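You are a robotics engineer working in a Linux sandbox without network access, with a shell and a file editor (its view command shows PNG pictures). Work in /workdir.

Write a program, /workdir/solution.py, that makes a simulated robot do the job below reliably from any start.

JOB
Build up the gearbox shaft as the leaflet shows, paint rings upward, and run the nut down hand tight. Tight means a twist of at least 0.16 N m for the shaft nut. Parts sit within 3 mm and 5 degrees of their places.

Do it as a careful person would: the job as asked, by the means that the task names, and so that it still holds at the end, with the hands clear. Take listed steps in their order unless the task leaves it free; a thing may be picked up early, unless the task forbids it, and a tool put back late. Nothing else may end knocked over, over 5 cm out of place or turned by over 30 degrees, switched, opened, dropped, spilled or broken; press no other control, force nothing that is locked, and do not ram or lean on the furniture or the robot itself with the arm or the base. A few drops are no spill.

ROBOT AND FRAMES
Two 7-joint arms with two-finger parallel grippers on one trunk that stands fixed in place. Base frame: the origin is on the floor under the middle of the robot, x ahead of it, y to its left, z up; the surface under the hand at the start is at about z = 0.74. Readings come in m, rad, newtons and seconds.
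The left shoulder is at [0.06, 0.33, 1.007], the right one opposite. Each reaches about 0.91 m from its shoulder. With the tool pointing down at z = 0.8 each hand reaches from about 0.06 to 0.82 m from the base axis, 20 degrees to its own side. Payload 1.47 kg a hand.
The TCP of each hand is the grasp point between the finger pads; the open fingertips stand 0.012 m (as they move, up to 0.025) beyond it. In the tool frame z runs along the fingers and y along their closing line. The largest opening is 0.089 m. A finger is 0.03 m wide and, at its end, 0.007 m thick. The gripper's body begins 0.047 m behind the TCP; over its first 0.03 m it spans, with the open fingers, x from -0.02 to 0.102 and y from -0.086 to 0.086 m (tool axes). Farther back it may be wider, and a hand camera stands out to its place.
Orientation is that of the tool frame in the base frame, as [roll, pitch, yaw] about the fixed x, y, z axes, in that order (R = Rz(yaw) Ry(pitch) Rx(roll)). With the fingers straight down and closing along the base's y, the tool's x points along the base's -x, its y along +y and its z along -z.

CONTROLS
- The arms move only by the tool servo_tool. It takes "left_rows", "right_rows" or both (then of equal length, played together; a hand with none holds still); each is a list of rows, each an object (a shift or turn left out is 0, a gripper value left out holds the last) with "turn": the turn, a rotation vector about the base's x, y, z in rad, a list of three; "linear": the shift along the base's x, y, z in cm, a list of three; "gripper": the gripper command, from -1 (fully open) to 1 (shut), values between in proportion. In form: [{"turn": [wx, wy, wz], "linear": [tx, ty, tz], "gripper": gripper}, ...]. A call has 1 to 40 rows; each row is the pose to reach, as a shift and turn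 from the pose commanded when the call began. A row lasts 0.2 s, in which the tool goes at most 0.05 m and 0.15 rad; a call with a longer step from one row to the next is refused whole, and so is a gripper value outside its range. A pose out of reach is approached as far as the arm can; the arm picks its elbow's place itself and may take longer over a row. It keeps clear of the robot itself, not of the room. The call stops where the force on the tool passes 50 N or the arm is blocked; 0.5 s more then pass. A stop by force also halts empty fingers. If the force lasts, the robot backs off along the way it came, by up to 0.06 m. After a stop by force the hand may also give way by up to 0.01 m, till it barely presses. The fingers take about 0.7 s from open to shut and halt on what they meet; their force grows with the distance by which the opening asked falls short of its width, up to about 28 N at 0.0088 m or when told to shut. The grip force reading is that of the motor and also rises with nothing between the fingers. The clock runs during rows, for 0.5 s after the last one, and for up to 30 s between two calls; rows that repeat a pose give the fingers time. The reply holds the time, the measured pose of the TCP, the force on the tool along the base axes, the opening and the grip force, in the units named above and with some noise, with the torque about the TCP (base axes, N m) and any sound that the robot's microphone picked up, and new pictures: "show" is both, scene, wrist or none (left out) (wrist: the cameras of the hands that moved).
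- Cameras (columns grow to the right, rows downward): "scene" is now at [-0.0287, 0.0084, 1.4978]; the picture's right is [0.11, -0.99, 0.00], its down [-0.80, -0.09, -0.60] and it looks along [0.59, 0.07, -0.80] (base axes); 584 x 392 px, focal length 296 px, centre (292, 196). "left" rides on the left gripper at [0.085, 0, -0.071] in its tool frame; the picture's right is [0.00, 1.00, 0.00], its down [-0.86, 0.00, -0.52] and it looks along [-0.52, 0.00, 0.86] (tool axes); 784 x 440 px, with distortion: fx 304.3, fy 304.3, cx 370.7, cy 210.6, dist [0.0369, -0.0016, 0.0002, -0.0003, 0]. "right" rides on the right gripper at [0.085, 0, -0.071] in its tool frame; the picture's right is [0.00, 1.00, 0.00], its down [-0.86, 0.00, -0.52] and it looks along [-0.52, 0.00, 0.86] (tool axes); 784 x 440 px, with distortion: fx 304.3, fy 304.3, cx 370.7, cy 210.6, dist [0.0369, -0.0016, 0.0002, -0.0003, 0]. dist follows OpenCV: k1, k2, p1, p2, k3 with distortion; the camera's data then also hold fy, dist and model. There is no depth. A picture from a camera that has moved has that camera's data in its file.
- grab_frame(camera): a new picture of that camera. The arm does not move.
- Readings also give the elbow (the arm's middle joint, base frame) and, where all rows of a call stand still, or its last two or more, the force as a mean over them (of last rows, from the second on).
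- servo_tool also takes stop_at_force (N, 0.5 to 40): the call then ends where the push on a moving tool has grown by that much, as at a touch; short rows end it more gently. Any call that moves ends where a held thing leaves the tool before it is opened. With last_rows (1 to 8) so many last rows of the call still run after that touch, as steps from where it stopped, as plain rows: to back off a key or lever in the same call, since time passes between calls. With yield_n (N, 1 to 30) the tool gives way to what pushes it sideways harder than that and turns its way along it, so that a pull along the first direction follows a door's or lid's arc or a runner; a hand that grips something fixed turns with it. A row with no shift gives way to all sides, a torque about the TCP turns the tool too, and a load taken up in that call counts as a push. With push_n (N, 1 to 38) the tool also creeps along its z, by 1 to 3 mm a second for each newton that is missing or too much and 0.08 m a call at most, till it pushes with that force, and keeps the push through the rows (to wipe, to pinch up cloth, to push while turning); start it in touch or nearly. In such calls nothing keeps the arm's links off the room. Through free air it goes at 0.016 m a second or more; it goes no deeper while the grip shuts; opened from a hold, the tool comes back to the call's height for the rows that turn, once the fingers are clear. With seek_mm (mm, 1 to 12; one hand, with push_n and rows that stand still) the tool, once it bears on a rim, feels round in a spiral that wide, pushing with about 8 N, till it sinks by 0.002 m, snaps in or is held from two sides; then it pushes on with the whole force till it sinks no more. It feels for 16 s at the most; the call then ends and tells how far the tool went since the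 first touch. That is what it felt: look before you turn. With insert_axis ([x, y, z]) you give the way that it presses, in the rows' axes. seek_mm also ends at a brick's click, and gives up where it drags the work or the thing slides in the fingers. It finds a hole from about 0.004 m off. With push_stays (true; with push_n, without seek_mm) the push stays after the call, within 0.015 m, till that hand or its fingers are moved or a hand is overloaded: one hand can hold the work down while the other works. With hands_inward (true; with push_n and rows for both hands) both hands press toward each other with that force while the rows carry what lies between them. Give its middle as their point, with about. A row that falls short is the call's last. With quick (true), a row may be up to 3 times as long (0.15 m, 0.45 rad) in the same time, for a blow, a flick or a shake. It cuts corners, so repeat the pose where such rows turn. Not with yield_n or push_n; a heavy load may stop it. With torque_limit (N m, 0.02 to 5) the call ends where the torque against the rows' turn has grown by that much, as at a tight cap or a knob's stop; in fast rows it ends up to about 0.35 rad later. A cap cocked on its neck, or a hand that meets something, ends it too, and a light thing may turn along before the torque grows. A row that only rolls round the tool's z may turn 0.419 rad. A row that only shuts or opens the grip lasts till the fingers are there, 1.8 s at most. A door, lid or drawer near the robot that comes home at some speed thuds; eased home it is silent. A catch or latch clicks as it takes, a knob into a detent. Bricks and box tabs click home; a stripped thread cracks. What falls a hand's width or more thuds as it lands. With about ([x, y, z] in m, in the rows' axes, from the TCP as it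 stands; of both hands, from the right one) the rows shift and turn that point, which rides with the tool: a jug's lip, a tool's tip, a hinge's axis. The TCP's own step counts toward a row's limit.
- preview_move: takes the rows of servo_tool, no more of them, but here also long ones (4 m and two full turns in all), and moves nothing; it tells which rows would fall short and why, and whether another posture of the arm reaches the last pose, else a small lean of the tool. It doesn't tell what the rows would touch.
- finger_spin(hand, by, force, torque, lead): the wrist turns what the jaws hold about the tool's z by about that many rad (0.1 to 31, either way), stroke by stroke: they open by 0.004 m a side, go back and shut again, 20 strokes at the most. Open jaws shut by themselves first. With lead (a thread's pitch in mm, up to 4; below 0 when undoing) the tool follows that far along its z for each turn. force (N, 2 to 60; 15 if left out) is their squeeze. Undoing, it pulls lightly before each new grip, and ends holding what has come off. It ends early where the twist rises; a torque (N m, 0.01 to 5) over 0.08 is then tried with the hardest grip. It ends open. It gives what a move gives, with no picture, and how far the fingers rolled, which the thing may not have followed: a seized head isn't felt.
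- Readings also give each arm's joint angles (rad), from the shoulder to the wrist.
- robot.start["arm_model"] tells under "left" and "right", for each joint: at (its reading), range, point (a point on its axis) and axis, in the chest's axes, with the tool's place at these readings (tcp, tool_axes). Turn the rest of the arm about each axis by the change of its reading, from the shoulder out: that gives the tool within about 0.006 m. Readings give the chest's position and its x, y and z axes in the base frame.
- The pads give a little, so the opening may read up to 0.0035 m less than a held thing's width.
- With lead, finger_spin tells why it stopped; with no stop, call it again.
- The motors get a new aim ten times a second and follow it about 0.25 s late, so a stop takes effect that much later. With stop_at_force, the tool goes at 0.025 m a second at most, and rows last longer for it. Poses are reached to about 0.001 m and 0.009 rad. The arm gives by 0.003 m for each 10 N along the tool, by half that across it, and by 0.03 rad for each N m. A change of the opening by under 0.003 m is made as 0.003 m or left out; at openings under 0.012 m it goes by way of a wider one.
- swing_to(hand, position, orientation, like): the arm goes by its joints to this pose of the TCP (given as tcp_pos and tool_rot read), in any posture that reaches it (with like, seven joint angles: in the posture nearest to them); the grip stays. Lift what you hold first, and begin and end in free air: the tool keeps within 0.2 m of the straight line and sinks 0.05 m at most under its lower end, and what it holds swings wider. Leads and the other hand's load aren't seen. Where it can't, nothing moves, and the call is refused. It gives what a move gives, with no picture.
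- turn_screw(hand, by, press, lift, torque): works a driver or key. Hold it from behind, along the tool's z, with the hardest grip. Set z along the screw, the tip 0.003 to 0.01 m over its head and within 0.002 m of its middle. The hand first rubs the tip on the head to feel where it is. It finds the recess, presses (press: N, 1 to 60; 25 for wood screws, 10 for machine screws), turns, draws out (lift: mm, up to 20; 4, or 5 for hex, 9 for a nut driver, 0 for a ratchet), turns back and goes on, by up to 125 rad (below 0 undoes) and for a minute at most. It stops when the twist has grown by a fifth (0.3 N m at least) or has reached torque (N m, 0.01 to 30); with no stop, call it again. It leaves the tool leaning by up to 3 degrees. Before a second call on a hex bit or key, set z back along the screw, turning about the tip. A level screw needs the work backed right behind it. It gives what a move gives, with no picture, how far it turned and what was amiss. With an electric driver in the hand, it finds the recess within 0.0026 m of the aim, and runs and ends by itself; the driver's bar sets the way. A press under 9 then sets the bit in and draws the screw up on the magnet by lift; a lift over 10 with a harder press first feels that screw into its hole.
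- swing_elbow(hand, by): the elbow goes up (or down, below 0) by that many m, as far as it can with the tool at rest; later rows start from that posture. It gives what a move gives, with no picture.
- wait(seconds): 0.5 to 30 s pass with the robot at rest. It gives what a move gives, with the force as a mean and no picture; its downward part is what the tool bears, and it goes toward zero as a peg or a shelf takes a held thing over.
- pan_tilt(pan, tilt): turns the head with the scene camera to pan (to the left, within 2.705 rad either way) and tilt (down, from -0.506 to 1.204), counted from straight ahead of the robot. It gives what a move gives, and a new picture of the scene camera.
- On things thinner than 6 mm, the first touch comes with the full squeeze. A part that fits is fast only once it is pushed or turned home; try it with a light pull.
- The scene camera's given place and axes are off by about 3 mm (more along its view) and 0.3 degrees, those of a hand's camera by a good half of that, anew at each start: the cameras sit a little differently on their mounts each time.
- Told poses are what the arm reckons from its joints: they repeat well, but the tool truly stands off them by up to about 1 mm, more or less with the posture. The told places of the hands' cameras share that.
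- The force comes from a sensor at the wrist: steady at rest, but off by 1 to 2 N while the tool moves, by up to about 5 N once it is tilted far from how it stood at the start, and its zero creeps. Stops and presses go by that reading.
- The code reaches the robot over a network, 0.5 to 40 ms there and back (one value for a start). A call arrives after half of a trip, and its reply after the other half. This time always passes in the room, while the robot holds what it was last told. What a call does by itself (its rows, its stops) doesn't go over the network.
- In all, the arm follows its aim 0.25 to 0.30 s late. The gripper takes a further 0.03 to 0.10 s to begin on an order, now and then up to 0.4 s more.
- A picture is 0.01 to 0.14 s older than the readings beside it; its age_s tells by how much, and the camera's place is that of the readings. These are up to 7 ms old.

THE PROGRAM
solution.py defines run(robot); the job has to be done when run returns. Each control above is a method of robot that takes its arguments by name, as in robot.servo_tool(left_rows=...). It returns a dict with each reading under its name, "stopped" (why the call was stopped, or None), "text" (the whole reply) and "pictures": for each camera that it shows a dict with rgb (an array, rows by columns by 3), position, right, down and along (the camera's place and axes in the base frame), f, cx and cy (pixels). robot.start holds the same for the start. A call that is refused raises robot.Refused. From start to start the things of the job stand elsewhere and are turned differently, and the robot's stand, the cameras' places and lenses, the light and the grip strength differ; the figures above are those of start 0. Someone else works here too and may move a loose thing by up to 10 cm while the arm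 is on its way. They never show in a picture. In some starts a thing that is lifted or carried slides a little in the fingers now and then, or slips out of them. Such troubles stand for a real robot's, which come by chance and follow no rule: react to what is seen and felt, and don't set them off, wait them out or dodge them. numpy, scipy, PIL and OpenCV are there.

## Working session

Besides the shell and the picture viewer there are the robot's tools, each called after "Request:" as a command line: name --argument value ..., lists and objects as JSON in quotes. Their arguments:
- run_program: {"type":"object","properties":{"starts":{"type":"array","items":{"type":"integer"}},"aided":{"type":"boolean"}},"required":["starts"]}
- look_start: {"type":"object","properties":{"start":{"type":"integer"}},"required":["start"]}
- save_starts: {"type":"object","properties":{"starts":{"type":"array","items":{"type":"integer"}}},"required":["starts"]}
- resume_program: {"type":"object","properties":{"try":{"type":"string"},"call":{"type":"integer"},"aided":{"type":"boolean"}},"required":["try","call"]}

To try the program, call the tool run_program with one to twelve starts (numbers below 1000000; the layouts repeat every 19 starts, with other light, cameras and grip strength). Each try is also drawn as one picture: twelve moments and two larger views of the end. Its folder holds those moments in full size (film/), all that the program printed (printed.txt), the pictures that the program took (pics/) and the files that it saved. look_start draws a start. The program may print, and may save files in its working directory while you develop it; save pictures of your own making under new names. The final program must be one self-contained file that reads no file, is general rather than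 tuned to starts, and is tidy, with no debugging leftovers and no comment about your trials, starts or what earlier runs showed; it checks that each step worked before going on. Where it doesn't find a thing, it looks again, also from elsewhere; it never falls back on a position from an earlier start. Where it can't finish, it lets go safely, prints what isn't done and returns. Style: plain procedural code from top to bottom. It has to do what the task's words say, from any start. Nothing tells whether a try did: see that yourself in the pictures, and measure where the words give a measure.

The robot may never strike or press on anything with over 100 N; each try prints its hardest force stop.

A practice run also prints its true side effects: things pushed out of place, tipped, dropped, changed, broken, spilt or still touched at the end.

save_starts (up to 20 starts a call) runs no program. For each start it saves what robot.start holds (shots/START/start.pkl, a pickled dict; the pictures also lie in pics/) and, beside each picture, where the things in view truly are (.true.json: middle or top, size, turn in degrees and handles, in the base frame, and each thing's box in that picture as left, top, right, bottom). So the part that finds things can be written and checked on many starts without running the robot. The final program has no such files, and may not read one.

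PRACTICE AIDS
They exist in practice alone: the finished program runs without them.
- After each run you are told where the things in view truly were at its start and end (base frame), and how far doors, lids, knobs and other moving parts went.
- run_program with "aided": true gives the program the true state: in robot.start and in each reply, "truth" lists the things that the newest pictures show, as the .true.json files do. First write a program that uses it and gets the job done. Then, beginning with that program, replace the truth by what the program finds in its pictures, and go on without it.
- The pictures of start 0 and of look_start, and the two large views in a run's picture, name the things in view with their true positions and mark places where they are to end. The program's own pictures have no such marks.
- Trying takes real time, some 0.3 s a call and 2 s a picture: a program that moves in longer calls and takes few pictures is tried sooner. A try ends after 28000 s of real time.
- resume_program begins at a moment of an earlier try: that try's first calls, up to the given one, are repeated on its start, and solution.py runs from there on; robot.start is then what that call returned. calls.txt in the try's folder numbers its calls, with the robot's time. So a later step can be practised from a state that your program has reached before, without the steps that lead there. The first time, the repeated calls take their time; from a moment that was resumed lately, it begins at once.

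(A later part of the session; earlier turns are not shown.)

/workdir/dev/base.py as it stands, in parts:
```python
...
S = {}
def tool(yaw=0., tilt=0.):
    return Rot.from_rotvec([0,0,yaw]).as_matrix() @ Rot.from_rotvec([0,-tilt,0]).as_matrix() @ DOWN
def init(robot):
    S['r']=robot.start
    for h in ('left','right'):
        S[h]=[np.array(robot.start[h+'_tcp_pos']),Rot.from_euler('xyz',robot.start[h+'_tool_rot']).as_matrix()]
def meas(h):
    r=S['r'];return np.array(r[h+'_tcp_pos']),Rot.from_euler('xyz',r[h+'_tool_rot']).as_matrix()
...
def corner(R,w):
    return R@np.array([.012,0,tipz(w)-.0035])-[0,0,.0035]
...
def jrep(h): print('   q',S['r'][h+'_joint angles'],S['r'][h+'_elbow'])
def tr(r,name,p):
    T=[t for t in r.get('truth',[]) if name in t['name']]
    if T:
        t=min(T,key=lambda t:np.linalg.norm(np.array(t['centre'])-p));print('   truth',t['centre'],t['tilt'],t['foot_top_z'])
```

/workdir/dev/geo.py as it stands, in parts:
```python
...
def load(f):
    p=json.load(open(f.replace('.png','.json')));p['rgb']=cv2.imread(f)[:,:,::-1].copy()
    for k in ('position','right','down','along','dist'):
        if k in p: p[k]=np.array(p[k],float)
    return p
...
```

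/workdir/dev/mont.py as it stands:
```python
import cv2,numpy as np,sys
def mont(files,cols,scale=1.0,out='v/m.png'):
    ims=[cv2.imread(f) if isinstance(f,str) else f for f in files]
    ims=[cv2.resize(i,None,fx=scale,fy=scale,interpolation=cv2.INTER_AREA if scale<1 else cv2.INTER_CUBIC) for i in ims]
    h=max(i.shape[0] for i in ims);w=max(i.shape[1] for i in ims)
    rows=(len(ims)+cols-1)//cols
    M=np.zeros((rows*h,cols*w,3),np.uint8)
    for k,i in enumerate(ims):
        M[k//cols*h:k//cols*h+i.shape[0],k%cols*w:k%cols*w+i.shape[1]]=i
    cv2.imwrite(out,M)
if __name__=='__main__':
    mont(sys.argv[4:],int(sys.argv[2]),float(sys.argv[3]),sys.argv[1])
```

```bash
cd /workdir/dev; cat >> base.py <<'E'
np.set_printoptions(precision=2,suppress=True,linewidth=200)
def mv(robot,h,p=None,R=None,grip=None,step=.04,astep=.13,hold=0,**kw):
    p0,R0=S[h]
    p=p0 if p is None else np.array(p,float);R=R0 if R is None else R
    d=p-p0;w=Rot.from_matrix(R@R0.T).as_rotvec()
    n=int(max(1,np.ceil(np.linalg.norm(d)/step),np.ceil(np.linalg.norm(w)/astep)))
    rows=[dict(linear=list(map(float,d*100*k/n)),turn=list(map(float,w*k/n))) for k in list(range(1,n+1))+[n]*hold]
    if grip is not None: rows[0]['gripper']=grip
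    r=S['r']=robot.servo_tool(**{h+'_rows':rows},**kw)
    S[h]=[p,R]
    if r['stopped']:
        m=meas(h)[0];S[h]=[p0+d*((m-p0)@d)/(d@d),R]
    return r
def er(h,tag=''):
    r=S['r'];p,R=meas(h);print(tag,r['clock'],p*1000,'e',(p-S[h][0])*1000,Rot.from_matrix(R@S[h][1].T).as_rotvec()*1000,'F',r[h+'_wrist_force'],'T',r[h+'_torque'],'w',r[h+'_grip_width'],(r['stopped'] or '')[:18])
E
cat base.py > ../solution.py; cat >> ../solution.py <<'E'
def run(robot):
    init(robot)
    t=time.time()
    for rows in ([dict(linear=[10,0,0])],[dict(linear=[10,0,0]),dict(linear=[60,0,0]),dict(linear=[10,0,0])],[dict(turn=[0,0,-1.5])],[dict(turn=[0,0,2.5]),dict(turn=[0,0,5])],[dict(linear=[-25,0,-30])],[dict(linear=[0,-25,0])]):
        r=robot.preview_move(left_rows=rows);print(time.time()-t,{k:v for k,v in r.items() if k!='truth'});t=time.time()
    mv(robot,'right',[.35,-.3,1.1],tool(0,0))
    h='left';SH=np.array([.534,.050,.74])
    for name,c,d,z0,gh,yaw,seat in [('thrust',(.395,.165),.048,.012,.0002,0,.046)]:
        R=tool(yaw,.75);w=min(.089,max(d,.054 if z0 else 0)+.01);g=1-w/.0445
        P=np.array([*c,.74])-corner(R,d)
        P0=P.copy();P0[2]=.74-corner(R,w)[2]
        mv(robot,h,[P0[0],P0[1],1.02],R,grip=g);er(h,name+' over')
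        mv(robot,h,P0+[0,0,.05],R);er(h,'hover')
        for i in range(2): mv(robot,h,hold=2);er(h,'hold')
        S['r']=robot.wait(seconds=2);er(h,'wait')
        for i in range(4): mv(robot,h,S[h][0]+[.0003,0,0]);er(h,'x+')
        for i in range(4): mv(robot,h,S[h][0]-[.0003,0,0]);er(h,'x-')
        mv(robot,h,P0+[0,0,.005],R,step=.02);er(h,'near')
        mv(robot,h,P0-[0,0,.005],R,step=.0006,stop_at_force=3);er(h,'touch')
        mv(robot,h,P0-[0,0,.005],R,step=.0006,stop_at_force=5);er(h,'touch')
        dz=meas(h)[0][2]-P0[2];print('dz',dz)
        P[2]+=dz+z0+gh
        mv(robot,h,P+[0,0,.006],R);er(h,'at')
        mv(robot,h,grip=1-.051/.0445,hold=2);er(h,'at')
        mv(robot,h,P-[0,0,.003],R,step=.0006,stop_at_force=3);er(h,'puck')
        mv(robot,h,P,R);er(h,'at')
        r=mv(robot,h,P,R,grip=1,hold=4,show='wrist');er(h,'grip');tr(r,name,P)
        r=mv(robot,h,[P[0],P[1],1.02],R,show='wrist');er(h,'lift');tr(r,name,P+[0,0,.25])
        R=tool(0,.75);Q=SH-corner(R,d)+[0,0,gh+dz]
        r=mv(robot,h,Q+[0,0,.245],R,show='wrist');er(h,'top');tr(r,name,Q+[0,0,.25]);jrep(h)
        for z in (.22,.128,.09):
            r=mv(robot,h,Q+[0,0,z],R,step=.004,stop_at_force=3);er(h,'down')
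            for ax in (0,1):
                ps=[]
                for s in (1,-1):
                    e=np.eye(3)[ax]*s
                    mv(robot,h,Q+[0,0,z]+e*.008,R,step=.0006,stop_at_force=2.5);er(h,'  feel');ps.append(meas(h)[0][ax])
                Q[ax]=np.mean(ps);print('play',ps[0]-ps[1])
                r=mv(robot,h,Q+[0,0,z],R,show='wrist' if ax else 'none');er(h,'mid')
            tr(r,name,Q)
        r=mv(robot,h,Q+[0,0,seat-.003],R,step=.004,stop_at_force=4,show='wrist');er(h,'seat');tr(r,name,Q);print(meas(h)[0]-Q)
E
```

```text
(no output)
```

Request:
run_program --starts '[0]' --aided true

```text
start 0: the program ran to its end; ended at 84 s after 52 calls; force stops 0; side effects: gb washer a is still touched; picture: runs/007_start0/film.png
truly, at the start (base frame, m): thrust washer middle [0.395, 0.165, 0.754], turned -109.0 degrees; needle bearing middle [0.613, 0.185, 0.754], turned 88.0 degrees; red-ringed gear middle [0.446, 0.458, 0.754], turned -111.0 degrees; brass synchro ring middle [0.55, -0.237, 0.744], turned -159.0 degrees; synchro hub middle [0.671, 0.082, 0.746], turned -112.0 degrees; shift sleeve middle [0.648, -0.059, 0.752], turned 21.0 degrees; brass synchro ring middle [0.369, 0.312, 0.744], turned -5.0 degrees; needle bearing middle [0.339, 0.474, 0.754], turned 13.0 degrees; yellow-ringed gear middle [0.748, -0.279, 0.754], turned -67.0 degrees; thrust washer middle [0.356, -0.088, 0.754], turned -84.0 degrees; green-ringed gear middle [0.608, 0.265, 0.749], turned -108.0 degrees; spacer tube middle [0.497, -0.346, 0.748], turned -123.0 degrees; blue-ringed gear middle [0.54, -0.139, 0.749], turned -92.0 degrees; ball bearing middle [0.5, 0.254, 0.747], turned -162.0 degrees; white-ringed gear middle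 [0.569, 0.47, 0.749], turned 53.0 degrees; dark lock washer middle [0.37, -0.185, 0.754], turned -95.0 degrees
truly, at the end (base frame, m): thrust washer middle [0.535, 0.05, 0.788], turned -109.0 degrees; needle bearing middle [0.613, 0.185, 0.754], turned 88.0 degrees; red-ringed gear middle [0.446, 0.458, 0.754], turned -111.0 degrees; brass synchro ring middle [0.55, -0.237, 0.744], turned -159.0 degrees; synchro hub middle [0.671, 0.082, 0.746], turned -112.0 degrees; shift sleeve middle [0.648, -0.059, 0.752], turned 21.0 degrees; brass synchro ring middle [0.369, 0.312, 0.744], turned -5.0 degrees; needle bearing middle [0.339, 0.474, 0.754], turned 13.0 degrees; yellow-ringed gear middle [0.748, -0.279, 0.754], turned -67.0 degrees; thrust washer middle [0.356, -0.088, 0.754], turned -84.0 degrees; green-ringed gear middle [0.608, 0.265, 0.749], turned -108.0 degrees; spacer tube middle [0.497, -0.346, 0.748], turned -123.0 degrees; blue-ringed gear middle [0.54, -0.139, 0.749], turned -92.0 degrees; ball bearing middle [0.5, 0.254, 0.747], turned -162.0 degrees; white-ringed gear middle [0.569, 0.47, 0.749], turned 53.0 degrees; dark lock washer middle [0.37, -0.185, 0.754], turned -95.0 degrees
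99999999994
mid 53.3 [530.7  49.7 988.1] e [0.6  0.4  0.19] [-1.17  1.    2.51] F [-2.2, 0.8, -0.6] T [-0.09, -0.29, -0.09] w 0.0467 
   truth [0.535, 0.051, 0.962] 0 [0.96, 0.964]
down 58.5 [530.   48.9 896. ] e [-0.1  -0.4   0.09] [-1.17  1.    0.51] F [-2.1, 0.7, -0.6] T [-0.09, -0.28, -0.09] w 0.0467 
  feel 60.4 [532.3  48.8 895.9] e [ 0.   -0.5  -0.01] [-1.17  1.    2.51] F [-2.9, 0.6, -0.6] T [-0.09, -0.29, -0.08] w 0.0467 stopped in row 7 (
  feel 63.0 [528.3  48.9 895.5] e [ 0.   -0.4  -0.41] [-1.17  1.    0.51] F [-1.8, 0.9, -0.6] T [-0.11, -0.29, -0.11] w 0.0467 stopped in row 10 
play 0.0040000000000000036
mid 63.8 [530.4  49.2 895.6] e [ 0.1  -0.1  -0.31] [-1.17  1.    2.51] F [-2.1, 0.6, -0.3] T [-0.09, -0.24, -0.08] w 0.0467 
  feel 66.0 [530.   51.  896.1] e [-0.3   0.    0.19] [-1.17  1.    2.51] F [-2.3, 0.0, -0.3] T [-0.13, -0.25, -0.12] w 0.0467 stopped in row 8 (
  feel 69.0 [530.4  47.2 895.7] e [ 0.1   0.   -0.21] [-1.17  1.    0.51] F [-2.3, 1.8, -0.4] T [-0.08, -0.29, -0.11] w 0.0467 stopped in row 12 
play 0.003799999999999998
mid 69.8 [530.2  49.2 895.3] e [-0.1   0.1  -0.61] [-1.17  1.    2.51] F [-2.4, 0.8, -0.5] T [-0.09, -0.29, -0.1] w 0.0467 
   truth [0.535, 0.05, 0.869] 0 [0.867, 0.872]
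down 72.4 [530.2  49.5 858.1] e [-0.1   0.4   0.19] [-1.17  1.    0.51] F [-2.2, 0.9, -0.6] T [-0.11, -0.27, -0.11] w 0.0467 
  feel 73.8 [530.7  49.3 857.7] e [ 0.    0.2  -0.21] [-1.17  1.    0.51] F [-2.9, 0.5, -0.3] T [-0.09, -0.24, -0.09] w 0.0467 stopped in row 5 (
  feel 75.6 [529.9  49.3 857.4] e [ 0.    0.2  -0.51] [-1.17  1.    0.51] F [-1.7, 0.9, -0.7] T [-0.12, -0.3, -0.12] w 0.0467 stopped in row 6 (
play 0.0007999999999999119
mid 76.4 [529.9  49.4 857.4] e [-0.4   0.3  -0.51] [-1.17  1.    2.51] F [-2.0, 0.7, -0.6] T [-0.1, -0.29, -0.1] w 0.0467 
  feel 78.0 [530.2  49.6 857.4] e [-0.1   0.   -0.51] [-1.17  1.    2.51] F [-1.8, 0.1, -0.5] T [-0.11, -0.31, -0.09] w 0.0467 stopped in row 6 (
  feel 79.8 [530.4  48.8 857.6] e [ 0.1   0.   -0.31] [-1.17  1.    0.51] F [-2.3, 1.5, -0.7] T [-0.1, -0.28, -0.11] w 0.0467 stopped in row 6 (
play 0.0007999999999999952
mid 80.5 [530.4  48.8 857.6] e [ 0.1  -0.4  -0.31] [-1.17  1.    0.51] F [-2.3, 1.2, -0.6] T [-0.1, -0.27, -0.11] w 0.0467 
   truth [0.535, 0.05, 0.832] 0 [0.83, 0.834]
seat 83.8 [530.9  48.6 813.9] e [ 0.6 -0.6  0. ] [-1.17  1.    2.51] F [-2.2, 1.0, 0.0] T [-0.11, -0.27, -0.1] w 0.0467 stopped in row 12 
   truth [0.535, 0.05, 0.788] 0 [0.786, 0.79]
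[ 0.   -0.    0.05]
```

```bash
cd /workdir; cat runs/007_start0/printed.txt | cut -c1-700 | head -48
```

```text
0.10265898704528809 {'stopped': None, 'text': 'every row is in reach', 'every row is in reach': '', 'pictures': {}}
0.2672255039215088 {'stopped': None, 'text': 'left hand would fall short: row 2, 3 (row 2: the arm is stretched; short by 0.352 m and 0.0 rad; another posture of the arm reaches the last pose)', 'left hand would fall short': 'row 2, 3 (row 2: the arm is stretched; short by 0.352 m and 0.0 rad; another posture of the arm reaches the last pose)', 'pictures': {}}
0.07352972030639648 {'stopped': None, 'text': 'every row is in reach', 'every row is in reach': '', 'pictures': {}}
0.08405327796936035 {'stopped': None, 'text': 'every row is in reach', 'every row is in reach': '', 'pictures': {}}
0.07770419120788574 {'stopped': None, 'text': 'every row is in reach', 'every row is in reach': '', 'pictures': {}}
0.25176525115966797 {'stopped': None, 'text': 'left hand would fall short: row 1 (row 1: the arm would meet the other arm; short by 0.064 m and 0.0 rad; no clear posture reaches the last pose from here; it does with the tool turned by [-0.524, 0.0, 0.0] rad about the base axes)', 'left hand would fall short': 'row 1 (row 1: the arm would meet the other arm; short by 0.064 m and 0.0 rad; no clear posture reaches the last pose from here; it does with the tool turned by [-0.524, 0.0, 0.0] rad about the base axes)', 'pictures': {}}
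thrust over 3.6 [ 391.   164.9 1020.2] e [ 0.34 -0.1   0.2 ] [0.3  1.   1.87] F [-2.5, 1.0, -0.1] T [-0.12, -0.29, -0.12] w 0.064 
hover 5.4 [390.9 164.5 814.2] e [ 0.24 -0.5   0.55] [-2.63 -1.   -0.86] F [-2.3, 1.0, 0.1] T [-0.13, -0.27, -0.13] w 0.064 
hold 6.5 [390.9 164.7 813.9] e [ 0.24 -0.3   0.25] [-1.17  1.    0.51] F [-2.3, 0.8, 0.0] T [-0.1, -0.27, -0.11] w 0.064 
hold 7.7 [390.8 164.7 813.9] e [ 0.14 -0.3   0.25] [-1.17  1.    0.51] F [-2.1, 0.6, -0.1] T [-0.07, -0.25, -0.08] w 0.064 
wait 10.2 [390.9 164.7 813.9] e [ 0.24 -0.3   0.25] [-1.17  1.    0.51] F [-2.0, 0.9, 0.0] T [-0.11, -0.23, -0.11] w 0.064 
x+ 11.0 [390.9 164.7 813.9] e [-0.06 -0.3   0.25] [-1.17  1.    0.51] F [-2.3, 1.0, 0.1] T [-0.12, -0.25, -0.12] w 0.064 
x+ 11.8 [391.6 164.7 813.7] e [ 0.34 -0.3   0.05] [-1.17  1.    0.51] F [-2.2, 0.7, -0.1] T [-0.09, -0.27, -0.1] w 0.064 
x+ 12.6 [391.6 164.6 813.7] e [ 0.04 -0.4   0.05] [-1.17  1.    0.51] F [-2.1, 0.9, -0.2] T [-0.12, -0.28, -0.11] w 0.064 
x+ 13.4 [391.6 164.6 813.8] e [-0.26 -0.4   0.15] [-1.17  1.    0.51] F [-2.2, 0.7, -0.2] T [-0.09, -0.28, -0.09] w 0.064 
x- 14.2 [391.6 164.6 813.8] e [ 0.04 -0.4   0.15] [-1.17  1.    0.51] F [-2.1, 0.8, -0.1] T [-0.1, -0.26, -0.11] w 0.064 
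x- 14.9 [391.6 164.6 813.8] e [ 0.34 -0.4   0.15] [-1.17  1.    0.51] F [-2.3, 0.8, 0.0] T [-0.1, -0.27, -0.11] w 0.064 
x- 15.7 [390.8 164.4 813.7] e [-0.16 -0.6   0.05] [-1.17  1.    0.51] F [-2.2, 0.8, -0.2] T [-0.1, -0.27, -0.1] w 0.064 
x- 16.5 [390.8 164.5 813.7] e [ 0.14 -0.5   0.05] [-1.17  1.    0.51] F [-2.0, 0.8, -0.1] T [-0.1, -0.24, -0.1] w 0.064 
near 17.7 [391.2 164.3 768.8] e [ 0.54 -0.7   0.15] [-1.17  1.    0.51] F [-1.9, 0.7, 0.1] T [-0.1, -0.22, -0.1] w 0.064 
touch 20.2 [391.2 164.5 765.6] e [ 0.54 -0.5   0.  ] [-1.17  1.    0.51] F [-2.4, 0.6, 0.5] T [-0.09, -0.25, -0.1] w 0.064 stopped in row 10 
touch 21.8 [391.2 164.4 765.6] e [ 0.54 -0.6   0.  ] [-1.17  1.    0.51] F [-2.5, 0.6, 0.7] T [-0.09, -0.25, -0.1] w 0.064 stopped in row 5 (
dz 0.001951222811803044
at 22.6 [390.2 164.5 786.2] e [-0.46 -0.5   0.29] [-1.17  1.    0.51] F [-2.4, 0.8, -0.1] T [-0.1, -0.29, -0.11] w 0.064 
at 23.9 [390.3 164.5 786.2] e [-0.36 -0.5   0.29] [-1.17  1.    0.51] F [-2.3, 0.9, -0.2] T [-0.11, -0.29, -0.12] w 0.0508 
puck 27.7 [390.9 164.9 776.9] e [ 0.24 -0.1  -0.01] [-1.17  1.    0.51] F [-2.5, 0.5, 0.1] T [-0.08, -0.28, -0.08] w 0.0508 
at 28.5 [390.6 164.7 779.4] e [-0.06 -0.3  -0.51] [-1.17  1.    0.51] F [-2.2, 0.7, -0.1] T [-0.09, -0.27, -0.1] w 0.0508 
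grip 30.3 [390.6 164.7 779.5] e [-0.06 -0.3  -0.41] [-1.17  1.    0.51] F [-2.3, 0.6, -0.1] T [-0.07, -0.29, -0.08] w 0.0467 
   truth [0.395, 0.166, 0.754] 0 [0.752, 0.756]
lift 32.3 [ 390.2  164.4 1020.1] e [-0.46 -0.6   0.1 ] [-1.17  3.    2.51] F [-2.3, 0.7, -0.7] T [-0.09, -0.3, -0.1] w 0.0467 
   truth [0.395, 0.165, 0.995] 0 [0.993, 0.997]
top 34.0 [ 529.7   49.8 1012.3] e [ 0.04 -0.2  -0.61] [-1.17  1.    0.51] F [-2.3, 0.7, -0.8] T [-0.09, -0.3, -0.1] w 0.0467 
   truth [0.535, 0.051, 0.987] 0 [0.985, 0.989]
   q [0.578, -0.093, 0.044, 2.243, -0.904, 0.525, -1.822] [0.0799, 0.314, 1.3041]
down 36.0 [530.3  50.  988.1] e [0.64 0.   0.19] [-1.17  1.    2.51] F [-2.3, 0.8, -0.5] T [-0.1, -0.29, -0.09] w 0.0467 
  feel 39.1 [535.3  49.4 988. ] e [ 0.   -0.6   0.09] [-1.17  1.    2.51] F [-2.8, 0.9, -0.5] T [-0.12, -0.27, -0.11] w 0.0467 stopped in row 13 
  feel 43.8 [524.9  50.  987.9] e [ 0.    0.   -0.01] [-1.17  1.    0.51] F [-1.7, 0.8, -0.4] T [-0.09, -0.26, -0.1] w 0.0467 stopped in row 21 
play 0.010399999999999965
mid 44.6 [530.5  49.6 987.6] e [ 0.4  -0.4  -0.31] [-1.17  1.    2.51] F [-2.4, 0.9, -0.6] T [-0.12, -0.3, -0.11] w 0.0467 
  feel 47.7 [529.7  54.4 987.8] e [-0.4   0.   -0.11] [-1.17  1.    2.51] F [-2.6, -0.2, -0.2] T [-0.11, -0.26, -0.11] w 0.0467 stopped in row 13 
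  feel 52.5 [530.5  44.2 987.1] e [ 0.4   0.   -0.81] [-0.43  1.    1.19] F [-2.0, 1.6, -0.5] T [-0.08, -0.3, -0.09] w 0.0467 stopped in row 21 
play 0.010199999999999994
mid 53.3 [530.7  49.7 988.1] e [0.6  0.4  0.19] [-1.17  1.    2.51] F [-2.2, 0.8, -0.6] T [-0.09, -0.29, -0.09] w 0.0467 
   truth [0.535, 0.051, 0.962] 0 [0.96, 0.964]
down 58.5 [530.   48.9 896. ] e [-0.1  -0.4   0.09] [-1.17  1.    0.51] F [-2.1, 0.7, -0.6] T [-0.09, -0.28, -0.09] w 0.0467 
  feel 60.4 [532.3  48.8 895.9] e [ 0.   -0.5  -0.01] [-1.17  1.    2.51] F [-2.9, 0.6, -0.6] T [-0.09, -0.29, -0.08] w 0.0467 stopped in row 7 (
  feel 63.0 [528.3  48.9 895.5] e [ 0.   -0.4  -0.41] [-1.17  1.    0.51] F [-1.8, 0.9, -0.6] T [-0.11, -0.29, -0.11] w 0.0467 stopped in row 10 
play 0.0040000000000000036
```

```bash
cd /workdir; python3 - <<'E'
import cv2,glob,sys
sys.path.insert(0,'dev')
from mont import mont
f=sorted(glob.glob('runs/006_start0/pics/*left.png'))
print(len(f))
im=[cv2.imread(x)[::-1,::-1][60:400,190:640] for x in f]
mont([im[i] for i in (1,2,4,5,7,8,10,12,13,14,16,18,19,20,21,22)],4,1,'v/a.png')
E
```

```text
23
```

View /workdir/v/a.png

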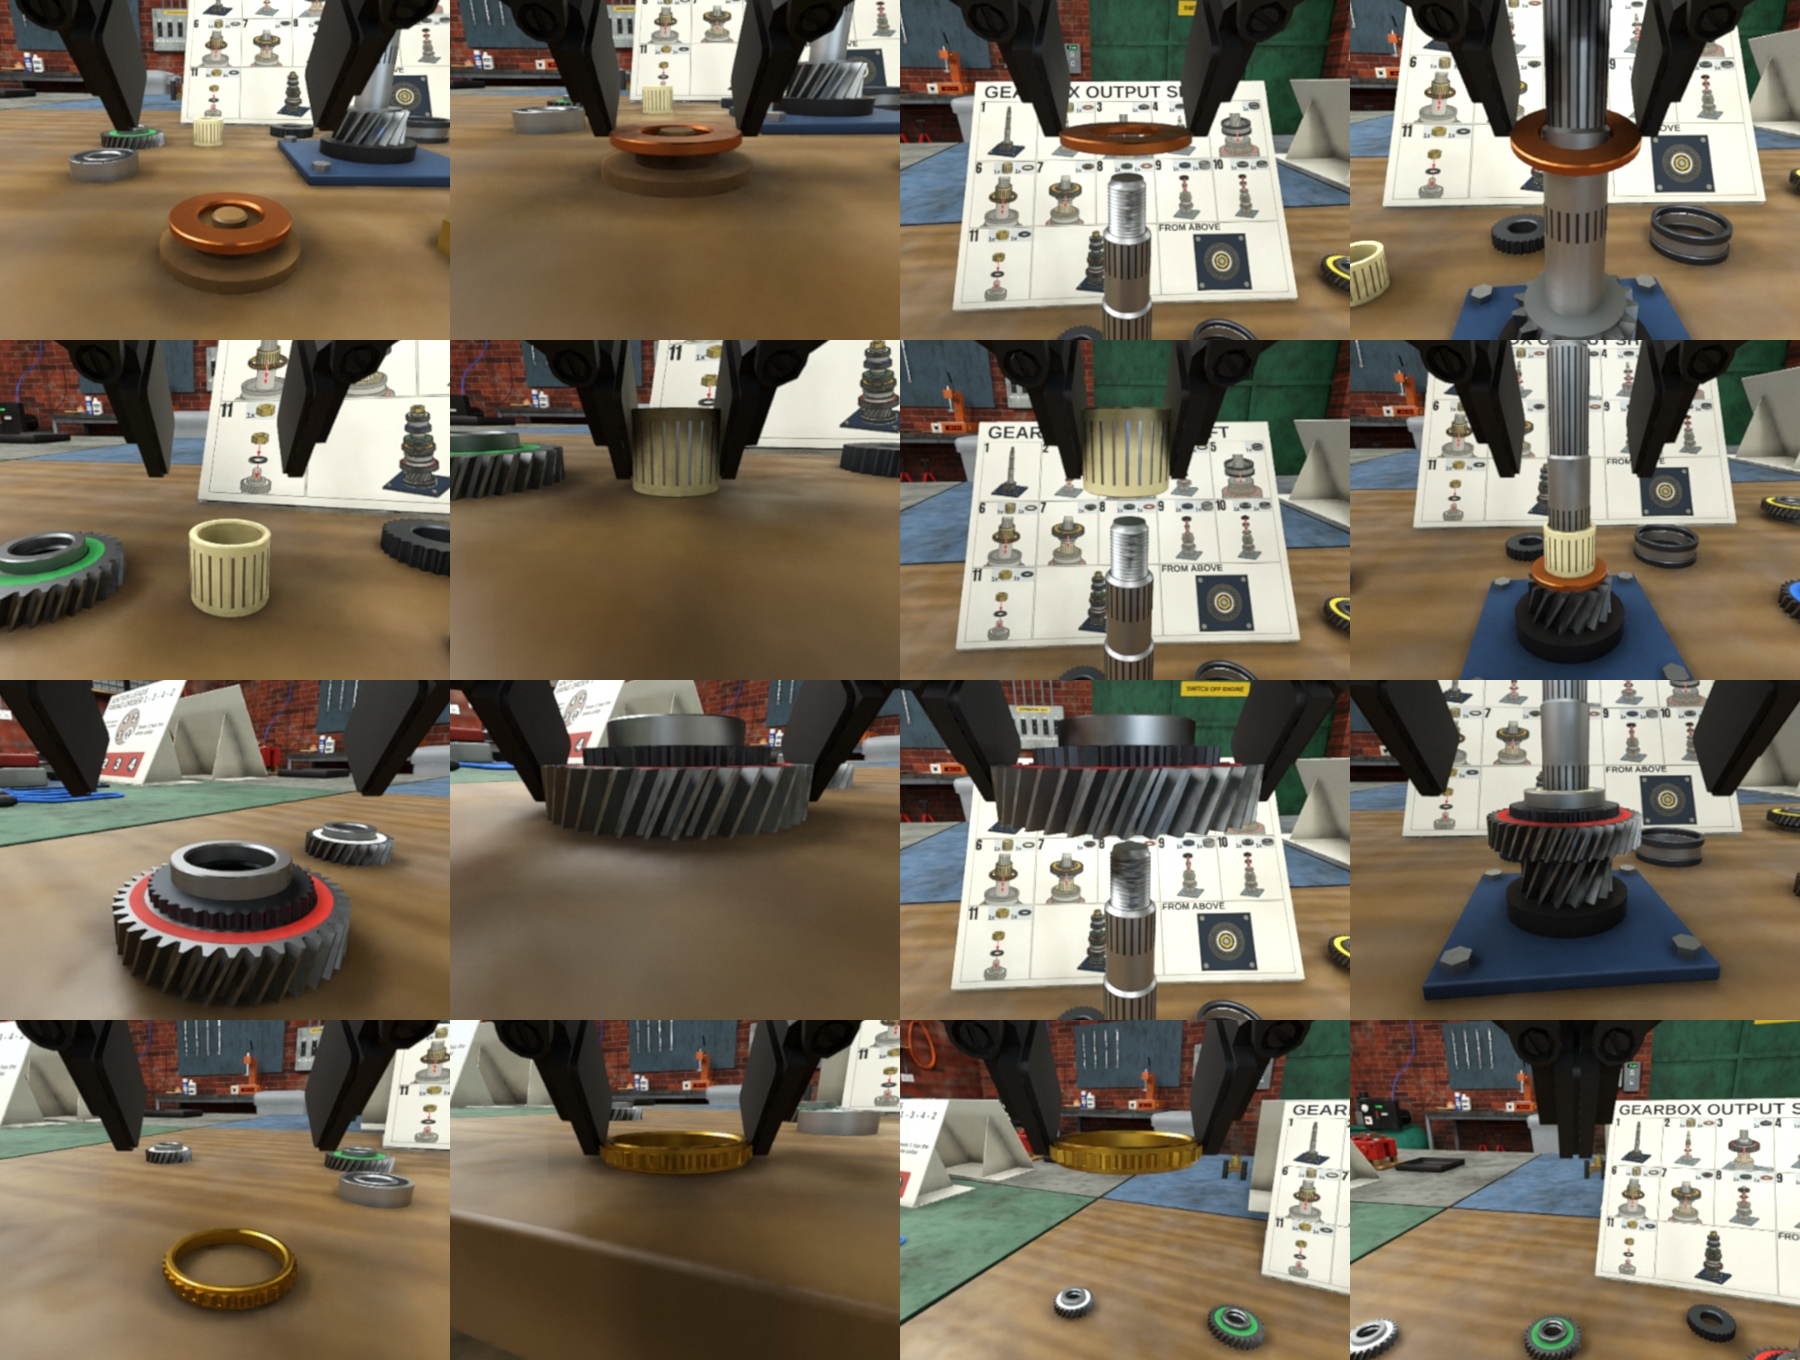

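```bash
mkdir -p /workdir/src; cd /workdir/src; cat > a_head.py <<'E'
from types import SimpleNamespace

import cv2
import numpy as np
from scipy import ndimage
from scipy.optimize import least_squares, linear_sum_assignment
from scipy.spatial.transform import Rotation

MM = 0.001
TABLE = 0.74
UP = np.array([0.0, 0.0, 1.0])
HANDS = {"left": 1, "right": -1}
FULL_OPEN = 0.089
LEAN = 0.75
SHAFT_TOP = 0.231
HIGH = TABLE + 0.30
PARKED = (0.36, 0.75, 1.10, 0.6, 0.0)


class Trouble(Exception):
    """A step did not work out."""
E
cat > b_motion.py <<'E'


# ---------------------------------------------------------------- arm geometry
# A pose is (x, y, z, yaw, lean): the TCP, the way the hand faces, and how far
# the fingers lean forward from straight down.

def heading(yaw):
    return np.array([np.cos(yaw), np.sin(yaw), 0.0])


def unit(vector):
    return vector / max(np.linalg.norm(vector), 1e-9)


def tool_axes(pose):
    ahead, lean = heading(pose[3]), pose[4]
    z = np.sin(lean) * ahead - np.cos(lean) * UP
    x = -np.cos(lean) * ahead - np.sin(lean) * UP
    return np.column_stack([x, heading(pose[3] + np.pi / 2), z])


def shifted(pose, shift):
    return np.r_[pose[:3] + shift, pose[3:]]


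def to_polar(arm, pose):
    """The pose as reach, bearing, height, twist and lean about the shoulder.

    The wrist's end stop lies at twist 0, so twist runs from 0 to a full turn.
    """
    x, y = pose[:2] - arm.shoulder[:2]
    bearing = np.arctan2(y, x)
    twist = arm.side * (pose[3] - bearing) % (2 * np.pi)
    return np.array([np.hypot(x, y), arm.side * bearing, pose[2], twist, pose[4]])


def from_polar(arm, polar):
    reach, bearing, z, twist, lean = polar
    x, y, _ = arm.shoulder + reach * heading(arm.side * bearing)
    return np.array([x, y, z, arm.side * (bearing + twist), lean])


def yaw_at(arm, point, twist):
    x, y = point[:2] - arm.shoulder[:2]
    return np.arctan2(y, x) + arm.side * twist


def fingertip(width):
    """How far the fingertips stand beyond the TCP; they swing on parallel links."""
    return np.sqrt(0.0547 ** 2 - (width / 2 - 0.0095) ** 2) - 0.0297


def finger_drop(lean, width):
    """How far the fingers' lowest point lies under the TCP."""
    return fingertip(width) * np.cos(lean) + 0.0158 * abs(np.sin(lean))


def forearm(arm, wrist):
    """The forearm's direction, with the elbow up."""
    x, y, z = wrist - arm.shoulder
    span = np.linalg.norm([x, y, z])
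    bend = np.arccos(np.clip((0.351 ** 2 + span ** 2 - 0.298 ** 2) / (0.702 * span), -1, 1))
    rise = np.arctan2(z, np.hypot(x, y)) - bend - 0.22
    return np.cos(rise) * heading(np.arctan2(y, x)) + np.sin(rise) * UP


def wrist_of(arm, pose):
    z = tool_axes(pose)[:, 2]
    flange = pose[:3] - 0.247 * z
    along = forearm(arm, flange)
    return flange - 0.076 * unit(along - (along @ z) * z)


def in_reach(arm, pose):
    return 0.19 < np.linalg.norm(wrist_of(arm, pose) - arm.shoulder) < 0.638


def hand_balls(width):
    """Balls (x, y, z, radius) that fill the gripper, in the tool frame."""
    half, tip = width / 2 / MM, fingertip(width) / MM
    finger = [(x, half + 4, tip - z, 4) for x in (-12, -4, 4, 12) for z in (4, 12, 20, 28, 36)]
    finger += [(x, half + 7, tip - z, 7) for x in (-4, 4) for z in (13, 23, 33)]
    finger += [(x, half + 11, tip - 45, 9) for x in (-7, 7)]
    finger += [(0, half + 26, tip - 58, 11), (0, half + 34, tip - 74, 12)]
    finger += [(4, 28, -72, 28), (4, 22, -110, 32)]
    middle = [(4, 0, -72, 28), (-40, 0, -98, 26), (91, 0, -83, 22), (60, 0, -110, 12)]
    middle += [(0, 0, z, 46) for z in (-150, -185, -220, -255)]
    return np.array(finger + [(x, -y, z, r) for x, y, z, r in finger] + middle) * MM


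def arm_balls(arm, pose, width, load=0.0):
    """Balls that fill gripper, wrist, forearm and a held part of radius load."""
    balls = hand_balls(width)
    balls[:, :3] = pose[:3] + balls[:, :3] @ tool_axes(pose).T
    wrist = wrist_of(arm, pose)
    along = forearm(arm, wrist)
    more = [(*(wrist - back * along), 0.07) for back in np.arange(0, 0.3, 0.05)]
    if load:
        middle = pose[:3] + (0.006 - finger_drop(pose[4], width)) * UP
        more += [(*(middle + (load - 0.007) * heading(a)), 0.01) for a in np.arange(0, 6.2, 0.4)]
    return np.vstack([balls, more])


def clearance(balls, posts):
    """The least gap between balls and upright posts (x, y, radius, top)."""
    aside = np.linalg.norm(balls[:, None, :2] - posts[:, :2], axis=2) - posts[:, 2]
    above = balls[:, None, 2] - posts[:, 3]
    return (np.hypot(aside.clip(0), above.clip(0)) - balls[:, None, 3]).min()


def obstacles(job, but=None):
    """Posts that stand for the shaft, its plate, the leaflet and the loose things."""
    posts = [(*job.shaft[:2], 0.013, TABLE + SHAFT_TOP), (*job.shaft[:2], 0.043, TABLE + 0.12),
             (*job.shaft[:2], 0.033, TABLE + job.stack)] + job.fixtures
    posts += [(*thing.at[:2], thing.kind.radius, thing.at[2] + thing.kind.height)
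              for thing in job.things if thing is not but]
    return np.array(posts)


def raised(arm, polar, height):
    """The polar pose at that height or over it, drawn in or out till it is in reach."""
    for change in sorted(np.arange(-0.25, 0.15, 0.01), key=abs):
        moved = np.r_[polar[0] + change, polar[1], max(polar[2], height), polar[3:]]
        if in_reach(arm, from_polar(arm, moved)):
            break
    return moved


def sweep(arm, corners):
    """Poses, one a row, that lead through polar poses."""
    poses = []
    for a, b in zip(corners, corners[1:]):
        reach, bearing, z, twist, lean = b - a
        length = np.linalg.norm([reach, bearing * max(a[0], b[0]), z])
        count = int(np.ceil(max(length / 0.035, np.hypot(bearing + twist, lean) / 0.13) - 1e-3))
        poses += [from_polar(arm, a + (b - a) * (k + 1) / count) for k in range(count)]
    return poses or [from_polar(arm, corners[-1])]


def routes(job, arm, start, goal, width, load=0.0):
    """Ways from start to goal that touch nothing, the lowest first."""
    posts = obstacles(job)
    a, b = to_polar(arm, start), to_polar(arm, goal)
    ends = [clearance(arm_balls(arm, pose, width, load), posts) for pose in (start, goal)]
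    margin = min(0.012, min(ends) - 0.002)
    ways = []
    if abs(a[3] - b[3]) < 2.5:
        ways += [[raised(arm, a, z), raised(arm, b, z)] for z in (0, TABLE + 0.13, HIGH)]
    ways.append([raised(arm, a, HIGH), np.r_[PARKED[:3], a[3], 0], np.r_[PARKED[:3], b[3], 0],
                 raised(arm, b, HIGH)])
    for way in ways:
        poses = sweep(arm, [a] + way + [b])
        if all(in_reach(arm, pose) and clearance(arm_balls(arm, pose, width, load), posts) > margin
               for pose in poses):
            yield poses


# ---------------------------------------------------------------- moving

def reading(job, arm, name):
    return np.array(job.reply[f"{arm.name}_{name}"], float)


def measured_axes(job, arm):
    return Rotation.from_euler("xyz", reading(job, arm, "tool_rot")).as_matrix()


def take_stock(job, arm):
    """Take the measured pose for the commanded one."""
    arm.axes = measured_axes(job, arm)
    yaw = np.arctan2(-arm.axes[0, 1], arm.axes[1, 1])
    lean = np.arctan2(arm.axes[:, 2] @ heading(yaw), -arm.axes[2, 2])
    arm.pose = np.r_[reading(job, arm, "tcp_pos"), yaw, lean]


def rows_for(arm, poses):
    rows, last = [], np.zeros(3)
    for pose in poses:
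        turn = Rotation.from_matrix(tool_axes(pose) @ arm.axes.T).as_rotvec()
        last = min((turn, turn - 2 * np.pi * unit(turn)), key=lambda t: np.linalg.norm(t - last))
        rows.append({"linear": (100 * (pose[:3] - arm.pose[:3])).tolist(), "turn": last.tolist()})
    return rows


def can_follow(job, arm, poses):
    picks = np.unique(np.linspace(0, len(poses) - 1, 40).round().astype(int))
    try:
        reply = job.robot.preview_move(**{f"{arm.name}_rows": rows_for(arm, [poses[k] for k in picks])})
    except job.robot.Refused:
        return False
    return "fall short" not in reply["text"]


def follow(job, arm, poses, width=None, **options):
    """Play the poses as rows. Returns why the arm was stopped, or None."""
    while poses:
        rows = rows_for(arm, poses[:40])
        rows = rows[:next((k for k, row in enumerate(rows) if np.linalg.norm(row["turn"]) > 2.0), 40)]
        if width is not None:
            rows[0]["gripper"] = float(np.clip(1 - 2 * width / FULL_OPEN, -1, 1))
        job.reply = job.robot.servo_tool(**{f"{arm.name}_rows": rows}, **options)
        start, end, poses = arm.pose, poses[len(rows) - 1], poses[len(rows):]
        arm.pose, arm.axes = end, tool_axes(end)
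        stopped, tcp = job.reply["stopped"], reading(job, arm, "tcp_pos")
        if stopped and "row's line" in stopped and np.allclose(start[3:], end[3:]):
            way = unit(end[:3] - start[:3])
            arm.pose = shifted(start, way * ((tcp - start[:3]) @ way))
            return stopped
        if stopped or np.linalg.norm(tcp - end[:3]) > 0.004:
            take_stock(job, arm)
            return stopped or "the arm fell short"
    return None


def slide(job, arm, goal, step=0.02, rest=0, **options):
    """Move in a straight line, at most step a row, and stay for rest rows."""
    change = goal - arm.pose
    change[3] = (change[3] + np.pi) % (2 * np.pi) - np.pi
    count = int(max(np.linalg.norm(change[:3]) / step, np.linalg.norm(change[3:]) / 0.12)) + 1
    poses = [arm.pose + change * min(k + 1, count) / count for k in range(count + rest)]
    return follow(job, arm, poses, **options)


def travel(job, arm, goal, width=None, load=0.0, onward=()):
    """Go to goal round everything, if the poses onward can be followed from there."""
    widest = max(width or 0.0, float(reading(job, arm, "grip_width")))
    for poses in routes(job, arm, arm.pose, goal, widest, load):
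        if can_follow(job, arm, poses + list(onward)):
            stopped = follow(job, arm, poses + poses[-1:], width)
            if stopped:
                raise Trouble(stopped)
            return True
    return False


def park(job, arm):
    goal = from_polar(arm, np.r_[PARKED[:3], to_polar(arm, arm.pose)[3], 0])
    if np.linalg.norm(goal[:3] - arm.pose[:3]) > 0.01 and not travel(job, arm, goal):
        raise Trouble(f"the {arm.name} arm finds no way back to its side")


def make_room(job, arm):
    for other in job.arms:
        if other is not arm:
            park(job, other)
E
cat > ../dev/collect.py <<'E'

import pickle
def _proj(p,P):
    c=(P-p['position'])@np.array([p['right'],p['down'],p['along']]).T
    return c[...,:2]/c[...,2:]*p['f']+[p['cx'],p['cy']]
def rough(p):
    X,Y=np.meshgrid(np.arange(.25,1.3,.005),np.arange(-.7,.7,.005),indexing='ij')
    uv=_proj(p,np.dstack([X,Y,X*0+TABLE+.008])).astype(np.float32)
    im=cv2.remap(p['rgb'],uv[...,0],uv[...,1],cv2.INTER_LINEAR).astype(np.float32)+8
    blue=(im[...,2]>1.25*im[...,0]).astype(np.float32)
    s=cv2.blur(blue,(25,25))-1.5*cv2.blur(blue,(61,61))
    k=np.unravel_index(s.argmax(),s.shape)
    sh=np.array([X[k],Y[k],TABLE])
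    wood=np.median(im[(abs(X-sh[0])<.2)&(abs(Y-sh[1])<.4)],axis=0)
    pale=((im[...,2]>1.9*wood[2])&(im[...,0]>1.1*wood[0])&(X>sh[0]+.05)&(abs(Y-sh[1])<.45)).astype(np.uint8)
    pale=cv2.morphologyEx(pale,cv2.MORPH_OPEN,np.ones((1,11),np.uint8))
    lab,n=ndimage.label(pale);m=lab==1+np.argmax(np.bincount(lab.ravel())[1:])
    cols=np.where(m.any(0))[0];x=X[m.argmax(0)[cols],0];y=Y[0,cols]
    ok=x<np.percentile(x,30)+.05
    from scipy.stats import siegelslopes
    sl,ic=siegelslopes(x[ok],y[ok]);ok=abs(x-sl*y-ic)<.015
    return sh,(sl,ic,y[ok].min(),y[ok].max())
def run(robot):
    job=SimpleNamespace(robot=robot,reply=robot.start,stack=.046,things=[],fixtures=[])
    job.arms=[SimpleNamespace(name=n,side=s,shoulder=np.array([.06,.33*s,1.007])) for n,s in HANDS.items()]
    for a in job.arms: take_stock(job,a)
    T=robot.start['truth'];D=dict(truth=T,survey=[],look=[],shaft=[],hover=[])
    for a in job.arms: follow(job,a,sweep(a,[to_polar(a,a.pose),np.array(PARKED)]))
    p=robot.grab_frame(camera='scene')['pictures']['scene'];D['scene']=p
    job.shaft,lf=rough(p);D['rough']=(job.shaft,lf);print(job.shaft,lf)
    job.fixtures=[(*job.shaft[:2],.09,TABLE+.014)]+[(lf[0]*y+lf[1]+.6*h,y,.02,TABLE+h) for y in np.arange(lf[2],lf[3]+.02,.03) for h in np.arange(.03,.31,.04)]
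    job.things=[SimpleNamespace(at=np.r_[t['centre'][:2],t['foot_top_z'][0]],kind=SimpleNamespace(radius=t['size'][0]/2,height=t['size'][2]),t=t) for t in T]
    def snap(a):
        r=robot.grab_frame(camera=a.name);p=r['pictures'][a.name];p['tcp']=reading(job,a,'tcp_pos');p['axes']=measured_axes(job,a);p['hand']=a.name;p['truth']=r.get('truth');p['width']=float(reading(job,a,'grip_width'));return p
    def view(a,pt,lean,twist,dist,off=.33):
        yaw=yaw_at(a,pt,twist);pose=np.r_[0,0,0,yaw,lean];al=lean+off
        return shifted(pose,pt-dist*(np.sin(al)*heading(yaw)-np.cos(al)*UP)-tool_axes(pose)@[.085,0,-.071])
    def goview(a,pt,dist,leans,twists,off=.33,w=FULL_OPEN):
        for lean in leans:
            for tw in twists:
                g=view(a,pt,lean,tw,dist,off)
                if .3<to_polar(a,g)[3]<6 and in_reach(a,g) and clearance(arm_balls(a,g,w),obstacles(job))>.012 and travel(job,a,g,w): return True
        print('no view',a.name,pt)
    rng=np.random.default_rng(int(abs(job.shaft[0]*1e4+job.shaft[1]*1e6)))
    for a in job.arms:
        make_room(job,a)
        for dx,dy in ((-.12,.36),(.12,.36),(.12,.11),(-.12,.11)):
            if goview(a,job.shaft+[dx,a.side*dy,0],.40,(0,.2,.4),(.45,.7,1.)): D['survey'].append(snap(a))
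        for tw,d in ((.5,.33),(1.7,.33)):
            if goview(a,job.shaft+[0,0,.231],.135,(0,.2),(tw,),off=.5): D['shaft'].append(snap(a))
        mine=[t for t in job.things if (t.at[1]-job.shaft[1])*a.side>0]
        for t in mine:
            if rng.random()<.55:
                if goview(a,t.at+[0,0,.01],.16,(0,.25,.5),(.5,1.,1.5,2.)): D['look'].append((t.t,snap(a)))
                if rng.random()<.4 and goview(a,t.at+[0,0,0.005],.135,(LEAN,),(.5,1.,1.5),off=.25): D['hover'].append((t.t,snap(a)))
    pickle.dump(D,open('data.pkl','wb'))
E
cd ..; cat src/a_head.py src/b_motion.py dev/collect.py > solution.py; python3 - <<'E'
import pickle,solution as s
for i in range(19):
    print(i,s.rough(pickle.load(open(f'shots/{i}/start.pkl','rb'))['pictures']['scene'])[0])
E
```

```text
0 [0.535 0.05  0.74 ]
1 [1.13 0.57 0.74]
2 [ 0.63 -0.01  0.74]
3 [1.12  0.535 0.74 ]
4 [1.03 0.58 0.74]
5 [ 0.63  -0.105  0.74 ]
6 [ 0.575 -0.055  0.74 ]
7 [0.58  0.005 0.74 ]
8 [ 0.645 -0.04   0.74 ]
Traceback (most recent call last):
  File "<stdin>", line 3, in <module>
  File "/workdir/solution.py", line 283, in rough
    lab,n=ndimage.label(pale);m=lab==1+np.argmax(np.bincount(lab.ravel())[1:])
                                       ~~~~~~~~~^^^^^^^^^^^^^^^^^^^^^^^^^^^^^^
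    return _wrapfunc(a, 'argmax', axis=axis, out=out, **kwds)
    return bound(*args, **kwds)
ValueError: attempt to get argmax of an empty sequence
```

```bash
cd /workdir; sed -i 's|    s=cv2.blur(blue,(25,25))-1.5\*cv2.blur(blue,(61,61))|    s=cv2.blur(blue,(25,25))*(cv2.blur((im[...,0]>1.15*im[...,2]).astype(np.float32),(61,61))>.45)*(X<.9)|' dev/collect.py; cat src/a_head.py src/b_motion.py dev/collect.py > solution.py; python3 - <<'E'
import pickle,solution as s
for i in range(19):
    print(i,s.rough(pickle.load(open(f'shots/{i}/start.pkl','rb'))['pictures']['scene'])[0],end=' ')
E
```

```text
0 [0.535 0.05  0.74 ] 1 [0.25  0.405 0.74 ] 2 [0.25  0.365 0.74 ] 3 [0.25 0.43 0.74] 4 [0.48 0.05 0.74] 5 [ 0.63  -0.105  0.74 ] 6 [0.25  0.345 0.74 ] 7 [0.25  0.375 0.74 ] 8 [ 0.645 -0.045  0.74 ] 9 [0.25  0.465 0.74 ] 10 [0.25 0.51 0.74] 11 [ 0.535 -0.01   0.74 ] 12 [0.25  0.315 0.74 ] 13 [0.54 0.1  0.74] 14 [ 0.535 -0.1    0.74 ] 15 [0.485 0.005 0.74 ] 16 [0.53 0.15 0.74] 17 [0.25  0.335 0.74 ] 18 [0.25  0.425 0.74 ] 
```

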